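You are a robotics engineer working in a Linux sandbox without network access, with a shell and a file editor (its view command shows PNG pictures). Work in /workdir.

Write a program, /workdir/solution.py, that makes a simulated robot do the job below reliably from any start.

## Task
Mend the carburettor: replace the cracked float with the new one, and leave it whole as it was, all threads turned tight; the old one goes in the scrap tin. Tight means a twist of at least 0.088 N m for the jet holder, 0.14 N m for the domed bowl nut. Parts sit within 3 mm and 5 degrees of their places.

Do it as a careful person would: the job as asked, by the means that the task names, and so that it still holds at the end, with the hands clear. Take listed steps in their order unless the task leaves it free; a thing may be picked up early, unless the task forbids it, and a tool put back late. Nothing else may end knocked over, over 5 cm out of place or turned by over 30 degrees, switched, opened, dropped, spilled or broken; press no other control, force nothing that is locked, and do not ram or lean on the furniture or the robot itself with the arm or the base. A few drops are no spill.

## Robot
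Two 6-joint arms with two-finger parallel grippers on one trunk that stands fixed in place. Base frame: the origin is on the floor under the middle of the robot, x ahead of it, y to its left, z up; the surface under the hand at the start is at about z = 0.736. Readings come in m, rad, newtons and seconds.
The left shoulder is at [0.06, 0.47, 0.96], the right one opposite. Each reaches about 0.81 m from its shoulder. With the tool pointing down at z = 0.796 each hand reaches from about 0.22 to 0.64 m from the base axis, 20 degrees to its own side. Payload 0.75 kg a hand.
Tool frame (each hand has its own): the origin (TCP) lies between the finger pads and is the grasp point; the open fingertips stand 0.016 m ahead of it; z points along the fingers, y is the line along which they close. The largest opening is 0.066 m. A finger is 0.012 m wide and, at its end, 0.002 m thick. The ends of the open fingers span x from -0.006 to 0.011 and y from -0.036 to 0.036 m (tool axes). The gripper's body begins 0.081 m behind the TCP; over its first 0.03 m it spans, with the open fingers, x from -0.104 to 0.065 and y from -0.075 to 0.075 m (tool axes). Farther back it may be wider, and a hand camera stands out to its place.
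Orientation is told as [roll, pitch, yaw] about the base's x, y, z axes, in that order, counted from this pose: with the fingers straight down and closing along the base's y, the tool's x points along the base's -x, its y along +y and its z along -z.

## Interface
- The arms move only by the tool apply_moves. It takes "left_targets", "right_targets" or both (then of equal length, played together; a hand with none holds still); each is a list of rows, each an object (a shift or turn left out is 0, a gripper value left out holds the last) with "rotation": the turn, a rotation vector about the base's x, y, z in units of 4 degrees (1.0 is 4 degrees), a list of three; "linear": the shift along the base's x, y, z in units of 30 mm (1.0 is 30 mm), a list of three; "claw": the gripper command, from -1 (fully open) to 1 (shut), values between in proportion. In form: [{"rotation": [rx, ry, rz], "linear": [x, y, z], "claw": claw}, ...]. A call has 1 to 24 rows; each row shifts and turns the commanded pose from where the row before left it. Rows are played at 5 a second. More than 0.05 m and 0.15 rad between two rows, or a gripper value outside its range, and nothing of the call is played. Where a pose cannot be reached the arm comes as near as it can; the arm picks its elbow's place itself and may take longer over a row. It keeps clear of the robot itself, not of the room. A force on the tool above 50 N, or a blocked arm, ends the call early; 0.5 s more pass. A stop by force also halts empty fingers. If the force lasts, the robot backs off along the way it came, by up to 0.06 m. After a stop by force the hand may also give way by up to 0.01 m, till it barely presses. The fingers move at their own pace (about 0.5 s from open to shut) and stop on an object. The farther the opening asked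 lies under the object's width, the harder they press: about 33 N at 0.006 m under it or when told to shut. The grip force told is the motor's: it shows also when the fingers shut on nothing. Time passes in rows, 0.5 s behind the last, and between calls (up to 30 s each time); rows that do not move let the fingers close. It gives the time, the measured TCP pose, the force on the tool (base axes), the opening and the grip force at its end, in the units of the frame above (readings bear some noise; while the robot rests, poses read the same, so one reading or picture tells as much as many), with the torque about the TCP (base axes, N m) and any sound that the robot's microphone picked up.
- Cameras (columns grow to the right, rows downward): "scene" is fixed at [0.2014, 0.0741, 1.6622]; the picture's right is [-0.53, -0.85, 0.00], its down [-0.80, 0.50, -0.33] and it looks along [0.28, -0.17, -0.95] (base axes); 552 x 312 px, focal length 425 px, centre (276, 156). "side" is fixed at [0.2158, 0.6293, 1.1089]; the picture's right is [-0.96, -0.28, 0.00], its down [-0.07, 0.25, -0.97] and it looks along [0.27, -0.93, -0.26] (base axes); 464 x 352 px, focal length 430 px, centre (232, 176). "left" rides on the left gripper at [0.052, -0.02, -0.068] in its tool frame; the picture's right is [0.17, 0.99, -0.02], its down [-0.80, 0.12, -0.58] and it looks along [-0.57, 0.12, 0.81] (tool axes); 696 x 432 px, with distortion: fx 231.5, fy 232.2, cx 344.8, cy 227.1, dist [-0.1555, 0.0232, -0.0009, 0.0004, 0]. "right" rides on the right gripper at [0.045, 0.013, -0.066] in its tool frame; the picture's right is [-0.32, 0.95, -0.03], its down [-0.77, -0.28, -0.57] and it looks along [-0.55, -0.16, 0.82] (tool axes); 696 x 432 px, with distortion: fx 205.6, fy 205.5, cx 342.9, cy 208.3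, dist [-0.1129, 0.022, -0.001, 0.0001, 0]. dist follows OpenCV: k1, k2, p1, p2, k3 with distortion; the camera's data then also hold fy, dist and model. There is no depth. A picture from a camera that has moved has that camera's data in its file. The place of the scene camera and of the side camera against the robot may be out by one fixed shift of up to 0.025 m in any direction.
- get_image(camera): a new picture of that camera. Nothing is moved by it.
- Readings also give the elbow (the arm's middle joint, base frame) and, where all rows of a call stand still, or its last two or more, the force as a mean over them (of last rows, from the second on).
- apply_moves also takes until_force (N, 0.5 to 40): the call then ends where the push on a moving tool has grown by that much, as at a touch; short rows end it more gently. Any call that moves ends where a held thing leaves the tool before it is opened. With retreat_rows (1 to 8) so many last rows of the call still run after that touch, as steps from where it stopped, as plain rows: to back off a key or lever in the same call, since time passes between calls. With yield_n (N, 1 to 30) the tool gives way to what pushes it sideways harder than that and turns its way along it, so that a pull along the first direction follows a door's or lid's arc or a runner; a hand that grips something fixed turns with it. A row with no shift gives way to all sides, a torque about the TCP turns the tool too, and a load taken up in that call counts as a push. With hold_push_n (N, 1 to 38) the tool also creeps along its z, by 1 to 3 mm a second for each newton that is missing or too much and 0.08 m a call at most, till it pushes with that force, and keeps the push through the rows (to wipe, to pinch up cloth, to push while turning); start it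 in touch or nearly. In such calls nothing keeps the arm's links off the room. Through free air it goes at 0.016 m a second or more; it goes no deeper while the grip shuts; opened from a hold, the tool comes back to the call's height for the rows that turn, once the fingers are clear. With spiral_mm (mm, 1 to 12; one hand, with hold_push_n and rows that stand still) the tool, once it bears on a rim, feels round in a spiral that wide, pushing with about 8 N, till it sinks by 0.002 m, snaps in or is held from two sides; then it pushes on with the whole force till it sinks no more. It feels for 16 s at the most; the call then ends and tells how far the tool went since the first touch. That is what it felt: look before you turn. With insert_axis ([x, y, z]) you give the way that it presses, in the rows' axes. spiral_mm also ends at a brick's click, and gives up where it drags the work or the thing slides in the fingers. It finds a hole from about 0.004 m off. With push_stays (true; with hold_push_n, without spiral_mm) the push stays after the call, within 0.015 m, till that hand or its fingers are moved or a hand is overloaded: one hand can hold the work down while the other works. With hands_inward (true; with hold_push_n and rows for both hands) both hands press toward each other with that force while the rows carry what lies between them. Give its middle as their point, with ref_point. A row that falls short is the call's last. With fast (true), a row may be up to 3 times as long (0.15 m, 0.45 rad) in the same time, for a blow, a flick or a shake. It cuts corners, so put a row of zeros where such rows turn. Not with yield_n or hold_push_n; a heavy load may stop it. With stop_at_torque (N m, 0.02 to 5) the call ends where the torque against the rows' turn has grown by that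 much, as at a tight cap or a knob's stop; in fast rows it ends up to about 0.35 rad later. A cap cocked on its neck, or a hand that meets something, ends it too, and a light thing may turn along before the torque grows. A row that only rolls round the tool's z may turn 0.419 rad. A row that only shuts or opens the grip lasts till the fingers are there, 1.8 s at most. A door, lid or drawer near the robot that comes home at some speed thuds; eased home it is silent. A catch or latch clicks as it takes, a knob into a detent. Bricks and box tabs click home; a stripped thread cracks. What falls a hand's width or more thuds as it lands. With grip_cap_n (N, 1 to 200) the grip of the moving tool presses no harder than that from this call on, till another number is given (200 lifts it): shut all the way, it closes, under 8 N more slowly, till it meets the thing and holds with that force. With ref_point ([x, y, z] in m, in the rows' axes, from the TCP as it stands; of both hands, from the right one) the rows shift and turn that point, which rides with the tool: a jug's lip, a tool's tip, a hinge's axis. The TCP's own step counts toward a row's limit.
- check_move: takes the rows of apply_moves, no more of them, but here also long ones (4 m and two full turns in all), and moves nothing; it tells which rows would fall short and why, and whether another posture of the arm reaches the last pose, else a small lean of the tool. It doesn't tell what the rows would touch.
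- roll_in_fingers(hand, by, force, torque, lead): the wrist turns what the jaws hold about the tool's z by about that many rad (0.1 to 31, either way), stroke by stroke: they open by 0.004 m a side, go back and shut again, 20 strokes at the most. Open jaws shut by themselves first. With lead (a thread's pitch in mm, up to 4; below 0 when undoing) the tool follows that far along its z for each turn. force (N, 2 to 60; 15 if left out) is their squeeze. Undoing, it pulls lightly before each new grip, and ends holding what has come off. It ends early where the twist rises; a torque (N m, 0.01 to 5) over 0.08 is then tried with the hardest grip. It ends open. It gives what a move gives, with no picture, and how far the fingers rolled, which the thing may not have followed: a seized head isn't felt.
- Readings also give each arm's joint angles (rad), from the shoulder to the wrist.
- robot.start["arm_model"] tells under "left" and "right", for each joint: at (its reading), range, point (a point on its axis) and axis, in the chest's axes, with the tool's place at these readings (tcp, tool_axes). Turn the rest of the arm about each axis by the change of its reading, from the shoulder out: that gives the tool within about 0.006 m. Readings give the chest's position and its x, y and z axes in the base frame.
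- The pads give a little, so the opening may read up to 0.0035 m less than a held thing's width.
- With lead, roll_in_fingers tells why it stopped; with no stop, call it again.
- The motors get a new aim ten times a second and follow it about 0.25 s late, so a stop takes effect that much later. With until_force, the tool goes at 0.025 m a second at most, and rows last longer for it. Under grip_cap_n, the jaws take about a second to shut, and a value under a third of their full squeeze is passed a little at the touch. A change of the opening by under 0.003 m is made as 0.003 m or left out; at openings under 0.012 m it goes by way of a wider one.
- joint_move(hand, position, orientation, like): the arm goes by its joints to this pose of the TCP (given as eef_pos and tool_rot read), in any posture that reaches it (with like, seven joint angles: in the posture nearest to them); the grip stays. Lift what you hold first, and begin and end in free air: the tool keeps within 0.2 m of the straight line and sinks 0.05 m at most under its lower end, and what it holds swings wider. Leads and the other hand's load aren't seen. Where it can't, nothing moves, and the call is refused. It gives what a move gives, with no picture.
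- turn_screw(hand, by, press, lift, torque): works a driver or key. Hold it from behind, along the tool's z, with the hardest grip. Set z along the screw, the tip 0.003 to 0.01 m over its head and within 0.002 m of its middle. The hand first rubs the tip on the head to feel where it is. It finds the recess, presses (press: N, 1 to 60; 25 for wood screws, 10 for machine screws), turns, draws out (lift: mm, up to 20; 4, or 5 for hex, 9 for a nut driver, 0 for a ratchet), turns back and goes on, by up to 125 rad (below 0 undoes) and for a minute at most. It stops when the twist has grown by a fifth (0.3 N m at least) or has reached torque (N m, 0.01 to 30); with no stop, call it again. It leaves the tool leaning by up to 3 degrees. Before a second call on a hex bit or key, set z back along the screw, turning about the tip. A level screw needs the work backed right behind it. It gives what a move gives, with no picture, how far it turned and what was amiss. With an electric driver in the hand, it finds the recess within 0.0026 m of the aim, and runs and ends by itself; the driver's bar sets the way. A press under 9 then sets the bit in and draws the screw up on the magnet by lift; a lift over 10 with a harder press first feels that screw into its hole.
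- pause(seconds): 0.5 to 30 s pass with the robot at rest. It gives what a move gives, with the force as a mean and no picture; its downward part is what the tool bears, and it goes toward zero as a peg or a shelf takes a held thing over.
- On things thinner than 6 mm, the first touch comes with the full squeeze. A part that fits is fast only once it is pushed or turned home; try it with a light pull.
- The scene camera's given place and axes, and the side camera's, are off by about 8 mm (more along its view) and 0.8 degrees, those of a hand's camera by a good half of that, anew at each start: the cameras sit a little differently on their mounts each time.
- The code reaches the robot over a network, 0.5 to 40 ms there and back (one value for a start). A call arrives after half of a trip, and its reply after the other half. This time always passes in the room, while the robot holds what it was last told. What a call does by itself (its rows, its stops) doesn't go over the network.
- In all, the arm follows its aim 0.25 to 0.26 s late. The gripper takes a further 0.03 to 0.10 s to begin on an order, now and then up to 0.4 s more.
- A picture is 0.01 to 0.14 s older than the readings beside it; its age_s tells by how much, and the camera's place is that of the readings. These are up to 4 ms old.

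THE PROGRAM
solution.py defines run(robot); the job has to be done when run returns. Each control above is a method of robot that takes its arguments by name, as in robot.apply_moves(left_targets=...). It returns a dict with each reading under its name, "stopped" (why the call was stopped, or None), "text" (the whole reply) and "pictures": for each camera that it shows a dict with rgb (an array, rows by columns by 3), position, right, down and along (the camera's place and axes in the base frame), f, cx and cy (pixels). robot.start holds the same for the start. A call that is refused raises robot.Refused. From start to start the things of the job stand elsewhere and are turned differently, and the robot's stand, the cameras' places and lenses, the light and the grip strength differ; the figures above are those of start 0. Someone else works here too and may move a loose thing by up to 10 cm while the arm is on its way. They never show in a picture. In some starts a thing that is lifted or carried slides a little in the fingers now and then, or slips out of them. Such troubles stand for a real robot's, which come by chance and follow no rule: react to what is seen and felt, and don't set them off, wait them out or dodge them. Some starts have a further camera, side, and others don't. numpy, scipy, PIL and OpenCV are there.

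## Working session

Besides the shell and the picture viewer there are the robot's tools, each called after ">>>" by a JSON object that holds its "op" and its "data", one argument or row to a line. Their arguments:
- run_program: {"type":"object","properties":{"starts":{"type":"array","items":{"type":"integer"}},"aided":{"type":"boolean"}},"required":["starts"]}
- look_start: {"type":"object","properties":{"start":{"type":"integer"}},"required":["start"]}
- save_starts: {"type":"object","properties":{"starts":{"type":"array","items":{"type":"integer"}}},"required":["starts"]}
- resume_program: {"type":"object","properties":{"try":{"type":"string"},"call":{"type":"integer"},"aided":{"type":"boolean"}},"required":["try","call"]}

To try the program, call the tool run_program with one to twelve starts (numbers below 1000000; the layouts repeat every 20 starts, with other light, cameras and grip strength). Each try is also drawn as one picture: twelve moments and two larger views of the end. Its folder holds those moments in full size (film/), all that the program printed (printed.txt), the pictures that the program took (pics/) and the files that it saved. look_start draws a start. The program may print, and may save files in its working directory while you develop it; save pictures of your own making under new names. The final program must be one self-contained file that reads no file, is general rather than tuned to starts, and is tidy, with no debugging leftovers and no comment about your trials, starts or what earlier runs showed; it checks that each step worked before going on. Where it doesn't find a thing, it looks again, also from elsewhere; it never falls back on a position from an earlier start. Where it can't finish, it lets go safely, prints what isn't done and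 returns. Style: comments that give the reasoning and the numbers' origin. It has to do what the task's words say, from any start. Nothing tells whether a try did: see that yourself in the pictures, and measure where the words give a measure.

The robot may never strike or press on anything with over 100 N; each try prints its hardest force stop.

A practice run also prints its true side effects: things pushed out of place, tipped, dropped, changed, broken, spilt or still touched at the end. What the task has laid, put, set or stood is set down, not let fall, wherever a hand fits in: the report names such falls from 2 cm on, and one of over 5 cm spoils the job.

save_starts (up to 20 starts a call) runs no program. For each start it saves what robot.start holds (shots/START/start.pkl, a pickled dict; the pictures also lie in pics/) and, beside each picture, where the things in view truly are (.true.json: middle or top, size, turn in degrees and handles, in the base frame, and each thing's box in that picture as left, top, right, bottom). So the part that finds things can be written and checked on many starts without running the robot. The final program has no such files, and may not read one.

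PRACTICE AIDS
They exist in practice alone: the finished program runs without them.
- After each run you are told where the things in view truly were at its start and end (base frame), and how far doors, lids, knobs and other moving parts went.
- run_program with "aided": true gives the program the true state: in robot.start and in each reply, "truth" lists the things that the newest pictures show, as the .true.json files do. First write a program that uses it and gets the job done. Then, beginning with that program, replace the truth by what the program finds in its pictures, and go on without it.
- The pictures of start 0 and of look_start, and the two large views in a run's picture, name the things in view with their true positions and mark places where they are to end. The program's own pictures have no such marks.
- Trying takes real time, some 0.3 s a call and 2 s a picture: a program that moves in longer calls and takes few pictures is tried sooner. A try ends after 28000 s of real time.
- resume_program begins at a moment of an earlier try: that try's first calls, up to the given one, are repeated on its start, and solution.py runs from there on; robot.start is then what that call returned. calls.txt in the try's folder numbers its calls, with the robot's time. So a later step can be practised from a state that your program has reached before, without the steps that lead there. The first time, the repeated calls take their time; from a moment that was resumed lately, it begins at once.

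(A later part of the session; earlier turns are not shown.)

```bash
cd /workdir && wc -l src/*.py && cat src/10_core.py src/20_arm.py
```

```text
  142 src/10_core.py
  241 src/20_arm.py
  188 src/30_calib.py
  226 src/40_vision.py
   50 src/50_parts.py
  582 src/60_job.py
 1429 total
import contextlib
import itertools

import cv2
import numpy as np
from scipy import ndimage
from scipy.linalg import block_diag
from scipy.optimize import least_squares
from scipy.sparse import coo_matrix
from scipy.sparse.csgraph import connected_components
from scipy.spatial.transform import Rotation

UP = np.array([0.0, 0.0, 1.0])
LEVEL = np.array([1.0, 1.0, 0.0])           # keeps the level part of a vector
FINGERS_DOWN = np.diag([-1.0, 1.0, -1.0])   # tool axes at roll = pitch = yaw = 0
MOVING = [0, 1, 3, 4, 5, 6]                 # the third of the seven listed joints is fixed
TIP = 0.014                                 # fingertips ahead of the TCP, as the hand cameras show them
FULL_OPENING = 0.066                        # robot's data
TABLE_ABOUT = 0.736                         # robot's data; only a first guess, the cameras measure it


class Trouble(Exception):
    """A step that could not be done, even after its retries."""


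class Mishap(Trouble):
    """Something went wrong that a fresh look and another try may put right."""


def turn(vector):
    return cv2.Rodrigues(np.asarray(vector, float))[0]


def turn_between(start, end):
    return Rotation.from_matrix(end @ start.T).as_rotvec()


def norm(vector):
    return np.linalg.norm(vector, axis=-1)


def unit(vector):
    return vector / norm(vector)[..., None]


# ---------------------------------------------------------------- geometry

class Kinematics:
    """The chain described by robot.start["arm_model"], in the base frame."""

    def __init__(self, start, side):
        model = start["arm_model"][side]
        chest, chest_axes = np.array(start["chest position"]), np.array(start["chest axes"])
        # The left arm counts its three twisting joints the other way; turned round, both arms work alike.
        self.signs = np.array([-1, 1, 1, -1, 1, -1]) if side == "left" else np.ones(6)
        self.rest = self.signs * np.array(model["at"])[MOVING]
        self.limits = np.array(model["range"])[MOVING]
        self.points = chest + np.array(model["point"])[MOVING] @ chest_axes
        self.axes = self.signs[:, None] * unit(np.array(model["axis"])[MOVING] @ chest_axes)
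        self.tcp = chest + np.array(model["tcp"]) @ chest_axes
        self.tool = Rotation.from_matrix((np.array(model["tool_axes"]) @ chest_axes).T).as_matrix()
        self.shoulder, self.origin = self.points[1], np.zeros(3)

    def move(self, shift):
        """Shift the whole chain; origin keeps where the frame of the readings then lies."""
        self.points, self.tcp, self.origin = self.points + shift, self.tcp + shift, self.origin + shift

    def chain(self, q):
        """TCP position, tool axes and Jacobian at the joint angles q."""
        R, t, axes, points = np.eye(3), np.zeros(3), [], []
        for axis, point, angle in zip(self.axes, self.points, q - self.rest):
            axes.append(R @ axis)
            points.append(R @ point + t)
            step = turn(axis * angle)
            t, R = t + R @ (point - step @ point), R @ step
        p, axes = R @ self.tcp + t, np.array(axes)
        return p, R @ self.tool, np.vstack([np.cross(axes, p - np.array(points)).T, axes.T])

    def pose(self, q):
        return self.chain(q)[:2]

    def allows(self, q):
        """Whether these angles are in range and clear of the straight wrist, where the arm would flip."""
        return bool(np.all((q > self.limits[:, 0]) & (q < self.limits[:, 1])) and q[4] > 0.15)

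    def solve(self, p, R, seed):
        """Joint angles nearest to seed for a pose, or None where it is out of reach."""
        q = np.array(seed, float)
        for _ in range(40):
            at, axes, J = self.chain(q)
            error = np.r_[p - at, turn_between(axes, R)]
            if np.abs(error).max() < 1e-6:
                return q
            step = np.linalg.solve(J.T @ J + 1e-6 * np.eye(6), J.T @ error)
            q += step * min(1.0, 0.4 / np.abs(step).max())
            q[2] = max(q[2], 0.01)          # the elbow never bends backwards
        return None

    def posture(self, p, R):
        """Joint angles for a pose with the elbow up and the wrist unflipped, or None."""
        heading = np.arctan2(*(p - self.shoulder)[1::-1])
        across = R[:, 1] @ turn(UP * heading)
        return self.solve(p, R, [heading, 0.4, 1.4, 0.0, 1.3, np.arctan2(across[0], across[1])])


class View:
    """A picture with its camera's place (C) and axes (columns of R: right, down, along)."""

    def __init__(self, picture):
        self.rgb = picture["rgb"]
        self.K = np.array([[picture["f"], 0, picture["cx"]],
                           [0, picture.get("fy", picture["f"]), picture["cy"]], [0, 0, 1.0]])
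        self.dist = np.array(picture.get("dist", np.zeros(5)), float)
        self.C = np.array(picture["position"], float)
        axes = np.array([picture["right"], picture["down"], picture["along"]])
        self.R = Rotation.from_matrix(axes.T).as_matrix()

    def project(self, points):
        """Pixels of points; those behind or far beside the lens land outside the picture."""
        local = (np.asarray(points) - self.C) @ self.R
        depth = np.maximum(local[..., 2], 1e-4)
        x, y = local[..., 0] / depth, local[..., 1] / depth
        k1, k2, p1, p2, k3 = self.dist
        r2 = np.minimum(x * x + y * y, 9.0)
        gain = 1 + r2 * (k1 + r2 * (k2 + r2 * k3))
        u = x * gain + 2 * p1 * x * y + p2 * (r2 + 2 * x * x)
        v = y * gain + p1 * (r2 + 2 * y * y) + 2 * p2 * x * y
        pixels = np.stack([u, v], -1) * np.diag(self.K)[:2] + self.K[:2, 2]
        return np.where((r2 < 9.0)[..., None], pixels, -1000.0)

    def undistort(self, pixels):
        pixels = np.array(pixels, float).reshape(-1, 1, 2)
        return cv2.undistortPointsIter(pixels, self.K, self.dist, None, None, (3, 60, 1e-9))[:, 0]

    def rays(self, pixels):
        flat = self.undistort(pixels)
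        return unit(np.c_[flat, np.ones(len(flat))] @ self.R.T)

    def on_level(self, pixels, z):
        rays = self.rays(pixels)
        return self.C + rays * (z - self.C[2]) / rays[:, 2:]

# ---------------------------------------------------------------- one arm

class Arm:
    """One arm, moved in joint space so that each joint's friction can be allowed for.

    q and R are the true joint angles and tool axes: the readings plus the calibrated offsets.
    p is the point that is steered: between the fingertips, or the underside of what they hold.
    """

    # How far each joint trails its aim (rad): half the hysteresis seen when it is swept to and fro.
    PLAY = np.array([0.003, 0.014, 0.006, 0.003, 0.002, 0.002])
    # Joint travel (rad) that counts as one unit of cost in a fine correction; the sticky shoulder is spared.
    EASE = np.array([0.02, 0.004, 0.02, 0.008, 0.012, 0.03])
    # Shift of the aims (rad) for one more newton straight down, from the arm's stiffness of about 1.5 N/mm.
    PRESS = np.array([0, 0.001, 0.0014, 0, 0, 0])

    def __init__(self, robot, side):
        self.robot, self.side = robot, side
        self.kin = Kinematics(robot.start, side)
        self.offsets, self.table = np.zeros(6), None
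        self.point = np.zeros(3)
        self.take(robot.start)
        self.aim = self.motors              # what the motors are told, as joint angles
        self.slack = np.zeros(6)            # -1..1: on which side of its play each joint stands
        self.trail = []                     # each free move of the joints, and how far their aims then led
        self.sag = np.zeros(6)              # the aims' lead in the middle of the play, which gravity sets
        camera = View(robot.start["pictures"][side])
        self.mount = self.R.T @ (camera.C - self.p), self.R.T @ camera.R
        self.carry(None)

    def take(self, reply):
        """Keep the readings of a reply."""
        read = {key[len(self.side) + 1:]: value for key, value in reply.items()
                if key.startswith(self.side + "_")}
        coarse = self.kin.signs * np.array(read["joint angles"])[MOVING]
        # The pose is told to 0.1 mm, finer than the joint angles are.
        axes = Rotation.from_euler("xyz", read["tool_rot"]).as_matrix() @ FINGERS_DOWN
        fine = self.kin.solve(self.kin.origin + read["eef_pos"], axes, coarse)
        self.motors = coarse if fine is None else fine
        self.q = self.motors + self.offsets
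        self.tcp, self.R = self.kin.pose(self.q)
        self.p = self.tcp + self.R @ self.point
        self.width, self.squeeze = read["gripper_width"], read["grip_force"]
        self.force, self.moment = np.array(read["contact_force"]), np.array(read["moment"])
        self.reply = reply
        DEV.took(self)  #dev
        return reply

    def shift_frame(self, shift):
        self.kin.move(shift)
        self.take(self.reply)

    def carry(self, part):
        """From now on steer this part, which the fingers have centred between them (None: the fingertips)."""
        self.load, self.held_width = part, self.width
        self.point = UP * TIP if part is None else self.R.T @ (part.place - self.tcp) * [1, 0, 1]
        self.p = self.tcp + self.R @ self.point

    def look(self):
        view = View(self.robot.get_image(camera=self.side)["pictures"][self.side])
        view.motors = self.motors
        view.C, view.R = self.tcp + self.R @ self.mount[0], self.R @ self.mount[1]
        solids = [self.tcp + corners @ self.R.T for corners in finger_solids(self.width)]
        if self.load:
            solids.append(self.p + circles([(self.load.radius + 0.002, h) for h in (0, self.load.height)]))
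        view.hidden = cover(view, solids)
        DEV.view(view, self)  #dev
        return view

    def attitude(self, place, spin=0.0, lean=0.0):
        """Tool axes over a place. At spin 0 the fingers close across the arm and lean points them outward;
        they always close along a level line, so a part keeps level under any spin."""
        heading = np.arctan2(*(place - self.kin.shoulder)[1::-1])
        return turn(UP * (heading + spin)) @ turn([0, -lean, 0]) @ FINGERS_DOWN

    def upright(self):
        return turn(np.cross(self.R[:, 2], -UP)) @ self.R

    def posture(self, p, R):
        return self.kin.posture(p - R @ self.point, R)

    def within_reach(self, p, R, bend):
        """The point, drawn in toward the shoulder till the elbow keeps that bend (rad)."""
        for _ in range(150):
            q = self.posture(p, R)
            if q is not None and q[2] > bend:
                break
            p = p - 0.002 * unit((p - self.kin.shoulder) * LEVEL)
        return p

    def play(self, steps, opening=None, rest=1, **options):
        """Play rows for each step of the joints' aims, then rest rows; tells why it was stopped."""
        if not all(self.kin.allows(self.aim + sum(steps[:n + 1])) for n in range(len(steps))):
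            raise Trouble("the %s arm would leave its joints' range" % self.side)
        rows, start, (p, R) = [], self.motors, self.kin.pose(self.aim)
        for step in steps:
            self.aim = self.aim + step
            self.slack = np.clip(self.slack + step / self.PLAY, -1, 1)
            p_next, R_next = self.kin.pose(self.aim)
            shift, rotation = p_next - p, turn_between(R, R_next)
            parts = int(max(norm(shift) / 0.048, norm(rotation) / (0.3 if "fast" in options else 0.145))) + 1
            rows += [{"linear": (shift / parts / 0.03).tolist(),
                      "rotation": (np.degrees(rotation) / parts / 4).tolist()} for _ in range(parts)]
            p, R = p_next, R_next
        rows += [{"linear": [0, 0, 0]} for _ in range(rest)]
        if opening is not None:
            rows[0]["claw"] = float(np.clip(1 - 2 * opening / FULL_OPENING, -1, 1))
        for first in range(0, len(rows), 24):
            targets = {self.side + "_targets": rows[first:first + 24]}
            if self.take(self.robot.apply_moves(**targets, **options))["stopped"]:
                self.aim, self.slack = self.motors, np.zeros(6)     # a stop makes the measured pose the aim
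                DEV.note("STOP", self.reply["stopped"])  #dev
                break
        if np.abs(self.aim - self.motors).max() > 0.3:
            self.aim = self.motors
            raise Trouble("the %s arm did not follow its command" % self.side)
        if self.load and self.width < self.held_width - 0.003:      # more than a hexagon's corners make
            part, part.place = self.load, self.p.copy()
            self.carry(None)
            raise Mishap("the %s slipped out of the fingers" % part.name)
        if abs(self.force[2]) < 4.5 and not self.reply["stopped"]:
            self.trail.append((self.motors - start, self.aim - self.motors))
        return self.reply["stopped"]

    def jump(self, aim):
        """Go by the joints. The order is absolute, so it also ends any drift in the sum of the rows."""
        p, R = self.kin.pose(aim)
        angles = Rotation.from_matrix(R @ FINGERS_DOWN).as_euler("xyz")
        like = np.insert(self.kin.signs * aim, 2, 0)
        self.take(self.robot.joint_move(hand=self.side, position=(p - self.kin.origin).tolist(),
                                        orientation=angles.tolist(), like=like.tolist()))
        self.aim, self.slack = aim, np.clip(self.slack + (aim - self.aim) / self.PLAY, -1, 1)

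    def refresh(self):
        """In free air: make sure of the aim, and learn from the moves so far where each joint's mid-play lies."""
        with contextlib.suppress(self.robot.Refused):
            self.jump(self.aim)
        for joint, (moves, leads) in enumerate(np.transpose(self.trail)):
            sides = leads[moves > 0.001], leads[moves < -0.001]
            if min(map(len, sides)) >= 3:
                self.sag[joint] = np.mean([np.median(side) for side in sides])

    def glide(self, p, R, pace=0.02, **options):
        """Go in a straight line, pace metres a row; the wrist rolls the way that stays in its range."""
        goal = self.posture(p, R)
        if goal is None:
            raise Trouble("the %s arm cannot reach %s" % (self.side, np.round(p, 3)))
        roll = goal[5] - self.q[5]
        shift, swing = p - self.p, turn_between(self.R, R @ turn(-roll * UP))
        count = int(max(norm(shift) / pace, (norm(swing) + abs(roll)) / 0.135)) + 1
        steps, q, slack = [], self.q, self.slack
        for part in np.arange(1, count + 1) / count:
            axes = turn(part * swing) @ self.R @ turn(part * roll * UP)
            last, q = q, self.kin.solve(self.p + part * shift - axes @ self.point, axes, q)
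            if q is None:
                raise Trouble("the %s arm has no straight way to %s" % (self.side, np.round(p, 3)))
            # A joint that reverses gets its play taken up as it sets off.
            before, slack = slack, np.clip(slack + (q - last) / (0.6 * self.PLAY), -1, 1)
            steps.append(q - last + self.PLAY * (slack - before))
        if self.play(steps, **options):
            raise Mishap("the %s arm was stopped on its way" % self.side)

    def roll(self, angle, **options):
        """Turn the last joint alone; seen from above, a positive angle is clockwise and tightens."""
        pieces = int(abs(angle) / 2) + 1
        return self.play(pieces * [np.r_[np.zeros(5), angle / pieces]], **options)

    def nudge(self, shift, R):
        """One small correction that puts position before orientation (0.2 mm weighs as 0.25 degrees)."""
        J = self.kin.chain(self.q)[2]
        lead = J[:3] @ ((self.aim - self.motors - self.sag) * [1, 0, 1, 1, 1, 1]) * LEVEL
        if norm(lead) > 0.008:              # something holds the tool: about 3 N sideways is enough
            shift = shift - unit(lead) * max(shift @ unit(lead), 0)
        weight = np.repeat([1 / 0.0002, 1 / 0.0044], 3)
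        J[:3] += np.cross(J[3:].T, self.p - self.tcp).T
        J, wish = J * weight[:, None], np.r_[shift, 0.4 * turn_between(self.R, R)] * weight
        return self.play([np.linalg.solve(J.T @ J + np.diag(self.EASE ** -2), J.T @ wish)])

    def settle(self, p, R, within=0.0006, height=0.0015):
        """Correct by halves (whole corrections overshoot) until that near, sideways and in height."""
        for _ in range(25):
            error = p - self.p
            if (norm(error[:2]) < within and abs(error[2]) < max(height, within)
                    and norm(turn_between(self.R, R)) < max(0.012, 8 * within)):
                return True
            self.nudge(0.5 * error, R)
        return False

    def steady(self, **options):
        """Rest with the shoulder's and elbow's aims mid-play, where the motors' jitter cannot shift them."""
        return self.play([-0.6 * self.PLAY * self.slack * [0, 1, 1, 0, 0, 0]], rest=2, **options)

    def creep(self, p, R, step=0.002, limit=3.5):
        """Go up or down to p in small corrected steps. False if more than limit newtons resist."""
        way, dragging, resisted = np.sign(p[2] - self.p[2]), [2.0], 0
        # First wind the shoulder's aim through its play, or the elbow would swing the hand sideways.
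        start, wind = self.q[1], self.PLAY[1] * (1 + way * self.slack[1])
        for _ in range(6 if wind > 0.002 else 0):
            self.play([np.eye(6)[1] * -way * wind])
            wind = 0.004
            if abs(self.q[1] - start) > 0.0008 or -way * self.force[2] > 5:
                break
        for _ in range(int(2 * abs(p[2] - self.p[2]) / step) + 40):
            error, before = p - self.p, self.p[2]
            if way * error[2] < 0.0005:
                return True
            stride = min(step * np.clip(1.6 - norm(error[:2]) / 0.0012, 0.4, 1), max(0.7 * abs(error[2]), 0.0008))
            self.nudge(0.5 * error * LEVEL + way * stride * UP, R)
            push = -way * self.force[2]
            if way * (self.p[2] - before) > 0.0008:
                dragging.append(min(push, 5.0))                 # what friction alone makes the force read
            excess = push - np.median(dragging)
            resisted = resisted + 1 if excess > limit else 0
            if resisted >= 2 or excess > 2.5 * limit:
                break
        return False

    def bear(self, force):
        """Take all strain off what the tool rests on or grips, then press straight down with about that force."""
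        self.play([self.motors + self.sag + self.PRESS * force - self.aim])
        self.slack, start = np.zeros(6), self.p[2]
        for _ in range(6):
            missing = force - self.force[2]
            if abs(missing) < 2 or abs(self.p[2] - start) > 0.0008:
                break
            self.play([self.PRESS * np.clip(missing, -6, 6)])

    def twist(self):
        """The torque against a tightening turn, as the mean of three readings."""
        readings = []
        for _ in range(3):
            self.play([])
            readings.append(self.moment[2])
        return np.mean(readings)

    def grip(self, force):
        self.play([], opening=0, rest=4, grip_cap_n=force)

    def release(self, opening):
        self.carry(None)
        self.play([], opening=opening, rest=2)
```

```bash
cd /workdir && cat src/50_parts.py && sed -n 1,420p src/60_job.py
```

```text
# ---------------------------------------------------------------- the carburettor's parts

# Sizes in mm at full scale, measured in the hand cameras; heights count from the carburettor's foot.
# The whole set is some percent larger or smaller at each start: the washer's height tells the factor.
WASHER_MIDDLE, STUD_TOP, NUT_TOP = 136.5, 146, 153.3
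TIN_SIZE, TIN_FLOOR, BOARD_SIZE = np.array([105, 95, 25]), 4, np.array([218, 168, 8])

# A rim is (stacked rings as (radius, height), the quality that falls off outward, the arc that is used).
ALL, NEAR, FAR = (-1, 1), (-0.2, 1), (-1, 0.15)
GASKET = [([(29.7, 85)], "dark", NEAR), ([(25.5, 89.5)], "light", NEAR)]
WASHER_EDGE = [([(10.3, -1.5), (10.3, 1.5)], "red", (-0.6, 1))]
STUD_RINGS = [(3, 137), (3, 144), (2.2, 145)]
FLOAT_RINGS = [(22, 0), (22.6, 1.5), (22.6, 15.5), (22, 17)]
BAFFLE_RINGS = [(18.8, 0), (18.8, 2.5)]
BOWL_RINGS = [(28.4, 0), (28, 38), (25.7, 44), (21, 48), (12, 50)]

# seat: height of the underside when fitted. width: across the gripped faces. hold: fingertips above the
# underside. rest: the same where they rest beside a small part. squeeze: N (the floats are thin and hollow).
# turns: of its thread till it is free. torque: N m, the task's least figure.
PARTS = {
    "domed nut": dict(seat=138, height=15, radius=8, width=14, hold=3, rest=0, squeeze=20, turns=5.5, torque=0.14,
                      rims=[([(7.5, 0), (7.5, 8), (6.3, 10.5), (4.8, 13), (2.2, 15)], "brass", ALL)]),
    "washer": dict(seat=135, height=3, radius=10.4, width=20.8, hold=0, rest=0, squeeze=10,
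                   rims=[([(10.3, 0), (10.3, 3)], "red", ALL)]),
    "bowl": dict(seat=85, height=50, radius=28.5, width=56, hold=16, squeeze=20,
                 rims=[(BOWL_RINGS, "any", ALL)]),
    "jet holder": dict(seat=117.5, height=9.3, radius=9.6, width=16.8, hold=3.5, rest=0, squeeze=20, turns=4, torque=0.088,
                       rims=[([(8.8, 0), (8.8, 9.3)], "brass", ALL), ([(5, 9.3)], "dark", ALL)]),
    "baffle": dict(seat=107.5, height=10, radius=18.8, width=15.5, hold=4.5, rest=2.5, squeeze=20,
                   rims=[(BAFFLE_RINGS, "any", ALL), (BAFFLE_RINGS, "grey", ALL)]),
    "cracked float": dict(seat=88.5, height=17, radius=22.6, width=45.2, hold=8, squeeze=8,
                          rims=[(FLOAT_RINGS, "any", ALL), ([(8.2, 17)], "dark", ALL)]),
    "new float": dict(seat=88.5, height=17, radius=22.6, width=45.2, hold=8, squeeze=8,
                      rims=[(FLOAT_RINGS[2:], "light", ALL), ([(8.2, 17)], "dark", ALL)]),
}


def scaled(rims, mm):
    return [(np.array(rings) * mm, quality, facing) for rings, quality, facing in rims]


class Part:
    """A part in metres; place is the middle of its underside, on what holds it, home whether it is refitted."""

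    def __init__(self, name, mm, seat, height, radius, width, hold, squeeze, rims, rest=None, turns=0, torque=0):
        self.name, self.squeeze, self.turns, self.torque, self.rims = name, squeeze, turns, torque, scaled(rims, mm)
        self.seat, self.height, self.radius, self.width, self.hold = np.array([seat, height, radius, width, hold]) * mm
        self.opening = min(self.width + 0.014, FULL_OPENING)
        self.rest = None if rest is None else rest * mm
        self.place, self.on, self.home = None, "stud", False

# ---------------------------------------------------------------- the job

# Fingertip poses for the survey of the right arm (mirrored for the left), all over 4 cm above the tallest part:
# x, y, z, yaw, and the tilts away from the shoulder and across. Varied tilts and yaws bring out the offsets.
SURVEY = [(.34, -.56, .95, -.4, .1, -.1), (.36, -.42, .95, .3, 0, 0), (.42, -.34, .97, .5, .25, 0),
          (.28, -.30, .94, 0, 0, .2), (.36, -.25, .94, -.9, 0, 0), (.42, -.20, .95, .2, 0, -.2),
          (.34, -.18, .94, 1.4, 0, 0), (.34, -.16, .95, 2.4, 0, 0), (.30, -.14, .99, .8, -.2, 0),
          (.40, -.08, .96, 0, .3, 0), (.28, -.04, .95, -.6, 0, 0), (.33, 0, .96, .5, .3, .15),
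          (.30, .06, .97, -.1, .45, -.15)]
SIXTH = np.pi / 3           # a hexagon's period
PITCH = 0.001               # of both threads
ROLL_END = 2.93             # the last joint's range is 3.05 rad either way
HARD_GRIP = 33              # N, all that the gripper has


class Job:
    def __init__(self, robot):
        self.arms = [Arm(robot, "right"), Arm(robot, "left")]
        self.working, self.last_round = None, None

    # ------------------------------------------------------------ getting to know the scene

    def stand_by(self, arm):
        place = arm.kin.shoulder * [1, 1.06, 0] + [0.24, 0, 0.99]
        arm.jump(arm.posture(place, arm.attitude(place)) - arm.offsets)

    def scan(self, arm, shift):
        mirror, views = 1 if arm.side == "right" else -1, []
        for x, y, z, yaw, lean, sway in SURVEY:
            place = (np.array([x, y, z]) + shift) * [1, mirror, 1]
            outward = unit((place - arm.kin.shoulder) * LEVEL)
            tilt = turn(lean * np.cross(outward, UP) + sway * mirror * outward)
            arm.glide(place, tilt @ turn(UP * yaw * mirror) @ FINGERS_DOWN, pace=0.03, rest=4)
            views.append(arm.look())
        self.stand_by(arm)
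        return views

    def survey(self):
        """Calibrate both arms and find all things; if anything is missed, look again from other places."""
        DEV.mark("survey")  #dev
        for shift in ((0, 0, 0), (0.02, -0.03, 0.02), (-0.02, 0.01, 0.01)):
            self.withdraw()
            try:
                return self.recognise({arm: self.scan(arm, shift) for arm in self.arms})
            except Trouble as trouble:
                missed = trouble
                DEV.note("RESURVEY", trouble)  #dev
        raise missed

    def recognise(self, views):
        washers = {}
        for arm in self.arms:
            calibrate(arm, views[arm])
            score, washers[arm] = find_carburettor(views[arm], arm.table)
            DEV.note(arm.side, "carb", float(score), washers[arm] * 1e3, arm.table, arm.offsets * 1e3)  #dev
            if score < 0.3:
                raise Trouble("the carburettor was not found")
        self.main = main = min(self.arms, key=lambda arm: norm((washers[arm] - arm.kin.shoulder) * LEVEL))
        self.table = main.table
        for arm in self.arms:       # each arm's own picture of the room is off by some mm: use the main arm's
            shift = np.r_[(washers[main] - washers[arm])[:2], main.table - arm.table]
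            arm.shift_frame(shift)
            for view in views[arm]:
                view.C = view.C + shift
        middle, close = washers[main], None
        for _ in range(3):
            self.mm, self.foot = (middle[2] - self.table) / WASHER_MIDDLE, np.r_[middle[:2], self.table]
            close = close or self.walk_round(main)
            middle, share = fit(close, scaled(WASHER_EDGE, self.mm), middle, [0.005, 0.005, 0.01, 0.0005], reach=0.005)
        DEV.note("main", main.side, "foot", self.foot * 1e3, "scale", self.mm * 1e3, "share", share)  #dev
        if share < 0.5 or not 0.00085 < self.mm < 0.00115:
            raise Trouble("the carburettor's washer was not recognised")
        self.mm = self.feel_height(main) / NUT_TOP
        self.parts = {name: Part(name, self.mm, **sizes) for name, sizes in PARTS.items()}
        for part in self.parts.values():
            part.place = self.seat(part)
        score, self.tin, self.tin_yaw = max((find_tin(seen, self.foot, 0.35, TIN_SIZE * self.mm)
                                             for seen in views.values()), key=lambda found: found[0])
        DEV.note("tin", float(score), self.tin * 1e3, self.tin_yaw)  #dev
        if score < 0.4:
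            raise Trouble("the scrap tin was not found")
        new, middle = self.parts["new float"], np.array([0.38, self.foot[1], self.table + BOARD_SIZE[2] * self.mm])
        places, scores, seen = max(((*search(seen[::2], new.rims, middle, 0.4, 0.003), seen) for seen in views.values()),
                                   key=lambda found: found[1].max())
        new.place, new.on = places[scores.argmax()], "table"
        DEV.note("float", scores.max(), scores[norm(places - new.place) > 0.02].max(), new.place * 1e3)  #dev
        if scores.max() < 0.65:
            raise Trouble("the new float was not found")
        self.board = Plan(seen, middle[2]).board(new.place, BOARD_SIZE * self.mm)
        self.spots, self.room = Plan(views[main], self.table).room()
        self.room = np.minimum(self.room, outside(self.spots, *self.board))

    def feel_height(self, arm):
        """Touch the nut's top with shut fingers; mirror images in the steel make the camera's figure unsure."""
        top, R = self.foot + UP * NUT_TOP * self.mm, arm.attitude(self.foot)
        arm.grip(15)
        arm.settle(top + 0.014 * UP, R, 0.001, 0.004)
        arm.creep(top - 0.007 * UP, R, step=0.0015)
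        felt = arm.p[2]
        DEV.st(arm, top, "touch")  #dev
        arm.bear(0)
        arm.creep(top + 0.012 * UP, R, step=0.004)
        if abs(felt - top[2]) > 0.006:
            raise Trouble("the domed nut is not where the camera saw it")
        return felt - self.table

    # ------------------------------------------------------------ looking closely

    def seat(self, part):
        return self.foot + UP * part.seat

    def walk_round(self, arm, lean=0.0):
        """Three pictures of the carburettor from different sides, so that one-sided errors cancel."""
        above, views = self.foot + UP * (NUT_TOP * self.mm + 0.02), []
        if self.last_round and self.last_round[-1].motors is arm.motors and not lean:
            views, self.last_round = self.last_round, None          # the hand has not moved since
            return views
        for spin in (0.5, -0.5, 0.0) if lean else (2.1, -2.1, 0.0):
            R = arm.attitude(self.foot, spin, lean)
            self.travel(arm, arm.within_reach(above, R, 0.25), R, FULL_OPENING)
            views.append(arm.look())
        return views

    def landmark(self):
        """The rims by which the body is known in its present state."""
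        nut = self.parts["domed nut"]
        if self.parts["bowl"].on != "stud":
            return scaled(GASKET, self.mm)
        if nut.on == "stud":
            return [(rings + [0, nut.place[2] - self.table], *rest) for rings, *rest in nut.rims]
        return scaled([(STUD_RINGS, "not red" if self.parts["washer"].on == "stud" else "brass", FAR)], self.mm)

    def body_in(self, views, radius):
        """The body's foot in these views, or None if it is not within radius of where it stood."""
        places, scores = max((search(views, self.landmark(), self.foot + UP * z, radius) for z in (0, 0.003, -0.003)),
                             key=lambda found: found[1].max())
        foot, share = fit(views, self.landmark(), places[scores.argmax()], [0.003, 0.003, 0.003, 0.0002], 0.002)
        DEV.note("body", (foot - self.foot) * 1e3, scores.max(), share)  #dev
        return foot if scores.max() > 0.55 else None

    def locate_body(self, arm, lean=0.0):
        """The body stands loose and may have shifted. Only the main arm's view counts; the other's is laid onto it."""
        for _ in range(3):
            views = self.walk_round(arm, lean)
            foot = next((at for radius in (0.02, 0.12) for at in [self.body_in(views, radius)] if at is not None), None)
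            if foot is not None:
                moved = foot - self.foot
                if arm is self.main or norm(moved) > 0.025:
                    self.foot = self.foot + moved * LEVEL
                else:
                    arm.shift_frame(-moved)
                if norm(moved) < 0.008:
                    return
        raise Trouble("the carburettor is no longer where it stood")

    def inspect(self, arm, part):
        """Whether the part is on the stud: as low as it can go by itself, or else perched higher up."""
        self.last_round = views = self.walk_round(arm)
        low = self.seat(part) + UP * np.clip(part.place[2] - self.seat(part)[2], 0, part.turns * PITCH)
        best, part.on = 0.55 if part.home else 0.62, None
        for rise in [0, *np.arange(0.006, self.table + STUD_TOP * self.mm + 0.003 - low[2], 0.003)]:
            score = search(views, part.rims[:1], low + UP * rise, 0.005)[1].max() - 0.15 * (rise > 0)
            DEV.note("inspect", rise, score) if rise == 0 or score > best else None  #dev
            if score > best:
                best, part.on, part.place = score, "stud", low + UP * rise
        part.home = part.home and part.on == "stud" and part.place[2] == low[2]
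        return part.on == "stud"

    def things(self, but):
        """Upright cylinders (foot, radius, height) round what stands on the table."""
        return ([(self.foot, 0.072, 0.025), (self.foot, 0.06, 0.09), (self.foot, 0.03, 0.155), (self.tin, 0.066, 0.025)]
                + [(p.place, p.radius, p.height) for p in self.parts.values() if p.on == "table" and p is not but])

    def vantages(self, arm, place, spin=0.0, lean=0.0):
        """Pictures from high over a place, then from six spots round it."""
        for offset in [np.zeros(3), *circles([(0.11, 0)], 6)]:
            spot = place + offset
            spot[0] = np.clip(spot[0], 0.27, 0.52)          # between the robot's trunk and the leaflet
            R = arm.attitude(spot, spin, lean)
            self.travel(arm, self.overhead(arm, spot, R), R, None if arm.load else FULL_OPENING)
            yield arm.look(), offset

    def sight(self, views, part, centre, radius):
        """Score and place of a part that lies on the table or on the board."""
        found = []
        for view in views:
            view.hidden = view.hidden | cover(view, [self.foot + circles([(0.03, 0.03), (0.03, 0.13), (0.01, 0.15)])])
        for level in (0, self.board[2][2]):
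            places, scores = search(views, part.rims, np.r_[centre[:2], self.table + level], radius)
            scores -= 0.1 * ((outside(places, *self.board) < part.radius / 2) != (level > 0))
            for other in self.parts.values():
                if other is not part and other.on == "table":
                    scores[norm((places - other.place) * LEVEL) < other.radius + 0.005] = 0
            found.append((scores.max(), places[scores.argmax()]))
        score, place = max(found, key=lambda option: option[0])
        place = fit(views[-1:], part.rims, place, [0.003, 0.003, 1e-5, 0.0004])[0]
        DEV.note("seen", (place - part.place) * 1e3, *[float(f[0]) for f in found])  #dev
        return score, place

    def look_for(self, arm, part, lean=0.0):
        """Find a part on the table or in the tin, up to 10 cm (and more from the later vantages) from where it was."""
        for view, offset in self.vantages(arm, part.place, 0.0, lean):
            for radius in (0.015, 0.13):
                score, place = self.sight([view], part, part.place + offset * (radius > 0.1), radius)
                if score > 0.7:
                    in_tin = outside(place, self.tin, self.tin_yaw, TIN_SIZE * self.mm) < 0
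                    part.place, part.on = place, "tin" if in_tin else "table"
                    return view
        raise Trouble("the %s cannot be found" % part.name)

    def locate_tin(self, arm, part, lean):
        for _ in range(3):
            for view, _ in self.vantages(arm, self.tin, self.stance(arm, part, self.tin, lean)[1], lean):
                score, tin, yaw = find_tin([view], self.tin, 0.13, TIN_SIZE * self.mm)
                DEV.note("tin", float(score), (tin - self.tin) * 1e3)  #dev
                if score > 0.35:
                    break
            else:
                raise Trouble("the scrap tin cannot be found")
            moved, self.tin, self.tin_yaw = norm(tin - self.tin), tin, yaw
            if moved < 0.012:
                return

    # ------------------------------------------------------------ moving about

    def withdraw(self):
        """Lift the working hand clear and put both arms to their own sides."""
        if self.working:
            self.working.glide(self.overhead(self.working, self.working.p, self.working.R), self.working.R)
        for arm in [self.working] if self.working else self.arms:
            self.stand_by(arm)
        self.working = None

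    def travel(self, arm, place, R, opening=None):
        """Go to a pose by way of a level that is above everything, and come to rest there."""
        if self.working not in (None, arm):
            self.withdraw()
        self.working = arm
        if norm((place - arm.p) * LEVEL) > 0.012:
            for waypoint, axes in ((arm.p, arm.R), (place, R)):
                waypoint = self.overhead(arm, waypoint, axes)
                arm.glide(waypoint, axes)
                arm.settle(waypoint, axes, 0.006)
            arm.refresh()
        elif place[2] < arm.p[2] - 0.05:                    # turn the hand while it is still high
            arm.glide(self.overhead(arm, place, R), R)
        arm.glide(place, R, pace=0.012)
        arm.settle(place, R, 0.002, 0.004)
        arm.steady(opening=opening)

    def overhead(self, arm, place, R):
        return arm.within_reach(np.r_[place[:2], self.table + NUT_TOP * self.mm + 0.03], R, 0.4)

    def clearance(self, part, place, R):
        """Least gap between the open hand, round a part at a place, and what stands about."""
        hand = [corner for corners in finger_solids(part.opening) for corner in corners]
        hand += itertools.product(np.linspace(-0.104, 0.065, 9), np.linspace(-0.075, 0.075, 8), (-0.081, -0.12, -0.16))
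        hand = place + UP * part.hold + (np.array(hand) - UP * TIP) @ R.T
        return min((np.maximum(norm((hand - at) * LEVEL) - radius, hand[:, 2] - at[2] - height).min()
                    for at, radius, height in self.things(part) if norm((place - at) * LEVEL) > 0.02), default=1.0)

    def stance(self, arm, part, place, lean):
        """The cost and the spin of the best way for this arm to hold a part at a place with this lean."""
        best = (np.inf, 0.0)
        for spin in (0, 0.3, -0.3, 0.6, -0.6) + (() if lean else (1, -1, 1.5, -1.5, 2, -2, 2.6, -2.6)):
            R = arm.attitude(place, spin, lean)
            high = np.r_[place[:2], self.table + STUD_TOP * self.mm + 0.012 + part.hold]
            q = arm.kin.posture(high - R[:, 2] * TIP, R)
            if q is not None and arm.kin.allows(q) and q[2] > 0.25:
                gap = self.clearance(part, place, R)
                cost = lean + 0.1 * abs(spin) + 2 * max(0.75 - q[2], 0) + 30 * max(0.015 - gap, 0) + 300 * max(-gap, 0)
                best = min(best, (cost, spin))
        return best

    def route(self, part, places):
        """The arm and lean that best serve all these places. Small parts are left to the main arm, held upright."""
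        leans = np.radians(np.arange(0, 41, 5)) if part.rest is None else [0.0]
        arms = self.arms if "float" in part.name else [self.main]
        cost, arm, lean = min(((sum(self.stance(arm, part, place, lean)[0] for place in places), arm, lean)
                               for arm in arms for lean in leans), key=lambda way: way[0] + 0.1 * (way[1] is not self.main))
        DEV.note("route", arm.side, lean, cost)  #dev
        if cost == np.inf:
            raise Trouble("the %s is out of reach" % part.name)
        return arm, lean

    def parking_spot(self, arm, part, lean):
        """Bare table at easy reach (0.42 m from the shoulder), near the carburettor but clear of trunk and leaflet."""
        need = max(part.radius, part.opening / 2) + 0.025
        free = self.room > need
        for at, radius, height in self.things(part):
            free &= norm((self.spots - at) * LEVEL) > need + radius + min(max(height, part.height), 0.05)
        spots = self.spots[free]
        cost = (np.abs(norm((spots - arm.kin.shoulder) * LEVEL) - 0.42) + 0.3 * norm(spots - self.foot)
                + 3 * np.maximum(0.19 - norm(spots - self.foot), 0)
                + 2 * np.maximum(spots[:, 0] - self.foot[0] - 0.08, 0) + 2 * np.maximum(0.3 - spots[:, 0], 0))
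        for spot in spots[np.argsort(cost)][:100]:
            if self.stance(arm, part, spot, lean)[0] < lean + 0.3:
                return spot
        raise Trouble("there is no free place for the %s" % part.name)

    # ------------------------------------------------------------ taking and setting down

    def grasp(self, arm, part, R):
        """Close on a part from just above it. Where its height is too unsure, the fingertips first feel for it."""
        by_touch = part.rest is not None and (part.on != "stud" or not part.hold)
        # A leaning fingertip's lowest corner hangs lower, by its 8 mm half width times the lean.
        goal = part.place + UP * (part.rest if by_touch else part.hold + 0.008 * norm(R[:2, 2]))
        arm.release(part.width + 0.009 if by_touch and not part.turns else part.opening)
        if by_touch:
            arm.creep(goal - 0.012 * UP, R, step=0.0015)
            arm.bear(3 if not part.hold else 1)
        elif arm.creep(goal, R):
            arm.settle(np.r_[goal[:2], max(goal[2], arm.p[2] - 0.001)], R)
            arm.steady()
        else:
            arm.bear(0)
        miss = arm.p - goal
        DEV.st(arm, goal, "pre-grip")  #dev
        if miss[2] > (0.006 if by_touch else 0.003) or norm(miss[:2]) > 0.002:
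            raise Mishap("the fingers did not get round the %s" % part.name)
        if by_touch and part.on != "stud":
            part.place = part.place + miss * UP
        arm.grip(part.squeeze)
        DEV.st(arm, goal, "gripped")  #dev
        if not -0.004 < arm.width - part.width < 0.003:     # the pads give up to 3.5 mm
            raise Mishap("the fingers missed the %s" % part.name)
        arm.carry(part)
        DEV.snap(arm)  #dev

    def rise(self, arm, part):
        """Open, and go straight up till the fingers are clear of the part and the stud."""
        top = max(arm.p[2], part.place[2] + part.height)
        if norm((arm.p - self.foot) * LEVEL) < 0.03:
            top = max(top, self.table + STUD_TOP * self.mm)
        line, R = arm.tcp + arm.R[:, 2] * TIP, arm.R
        arm.release(part.opening)
        DEV.st(arm, line, "released")  #dev
        arm.creep(arm.within_reach(np.r_[line[:2], top + 0.008], R, 0.25), R, step=0.004, limit=8)

    def let_go(self, arm, part, on):
        """Take the pressure off first, or the opening fingers would drag the part."""
        arm.bear(1)
        part.place, part.on = arm.p.copy(), on
        self.rise(arm, part)

    def set_down(self, arm, part, lean, on):
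        DEV.mark("set " + part.name)  #dev
        if on == "tin":
            self.locate_tin(arm, part, lean)
        place = self.tin + UP * TIN_FLOOR * self.mm if on == "tin" else self.parking_spot(arm, part, lean)
        R = arm.attitude(place, self.stance(arm, part, place, lean)[1], lean)
        self.travel(arm, place + UP * (0.035 if on == "tin" else 0.022), R)
        DEV.snap(arm)  #dev
        if arm.creep(place - 0.014 * UP, R):
            raise Trouble("nothing took the %s's weight" % part.name)
        DEV.st(arm, place, "down")  #dev
        self.let_go(arm, part, on)
        DEV.snap(arm)  #dev

    def pick_up(self, arm, part, lean):
        DEV.mark("pick " + part.name)  #dev
        was, from_above = part.place, self.look_for(arm, part, lean)
        if norm(part.place - was) > 0.02:
            raise Mishap("the %s has been moved" % part.name)
        R = arm.attitude(part.place, self.stance(arm, part, part.place, lean)[1], lean)
        self.travel(arm, part.place + UP * (part.height + 0.015), R, FULL_OPENING)
        score, place = self.sight([from_above, arm.look()], part, part.place, 0.015)
        if score < 0.55:
            raise Mishap("the %s has been moved" % part.name)
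        part.place = place
        self.grasp(arm, part, R)
        arm.creep(arm.p + 0.008 * UP, R, step=0.004, limit=8)

    # ------------------------------------------------------------ on and off the stud

    def draw_off(self, arm, R):
        above = self.foot + UP * (STUD_TOP * self.mm + 0.01)
        free = arm.creep(above, R, step=0.003, limit=4.5)
        DEV.st(arm, above, "drawn", free)  #dev
        DEV.snap(arm)  #dev
        return free

    def take_off(self, arm, part, lean):
        DEV.mark("take " + part.name)  #dev
        R, part.home = arm.attitude(self.foot, 0.0, lean), False
        part.place = np.r_[self.foot[:2], part.place[2]]
        if part.turns:
            return self.unscrew(arm, part)
        self.grasp(arm, part, R)
        if not self.draw_off(arm, R):
            self.thread_on(arm, part, R)
            self.let_go(arm, part, "stud")
            raise Mishap("the %s sticks on the stud" % part.name)

    def feel_for_hole(self, arm, centre, R):
        """Slide round in widening circles, bearing down lightly, till the part sinks."""
        top = arm.p[2]
        arm.bear(4)
        for radius, count in ((0.0, 2), (0.0012, 8), (0.0024, 12), (0.0036, 16)):
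            for offset in circles([(radius, 0)], count):
                arm.nudge(0.8 * (centre + offset - arm.p) * LEVEL + np.clip(arm.force[2] - 5, -3, 6) * 0.0003 * UP, R)
                if arm.p[2] < top - 0.0013:
                    DEV.st(arm, centre, "sank", radius)  #dev
                    return True
        return False

    def thread_on(self, arm, part, R):
        """Lower the held part over the stud till it rests on its seat, or a nut on its thread."""
        goal = self.seat(part) + UP * part.turns * PITCH
        # Left standing on the stud's tip the domed nut is only 2.5 mm too high; the other parts 5 mm or more.
        line, margin = goal - 0.008 * UP, 0.0014 if part.name == "domed nut" else 0.003
        for _ in range(4):
            arm.creep(line, R, step=0.002)
            DEV.st(arm, goal, "contact")  #dev
            DEV.snap(arm)  #dev
            if arm.p[2] < goal[2] + margin:
                return arm.p[2] > goal[2] - 0.004
            if not self.feel_for_hole(arm, line, R):
                return False
```

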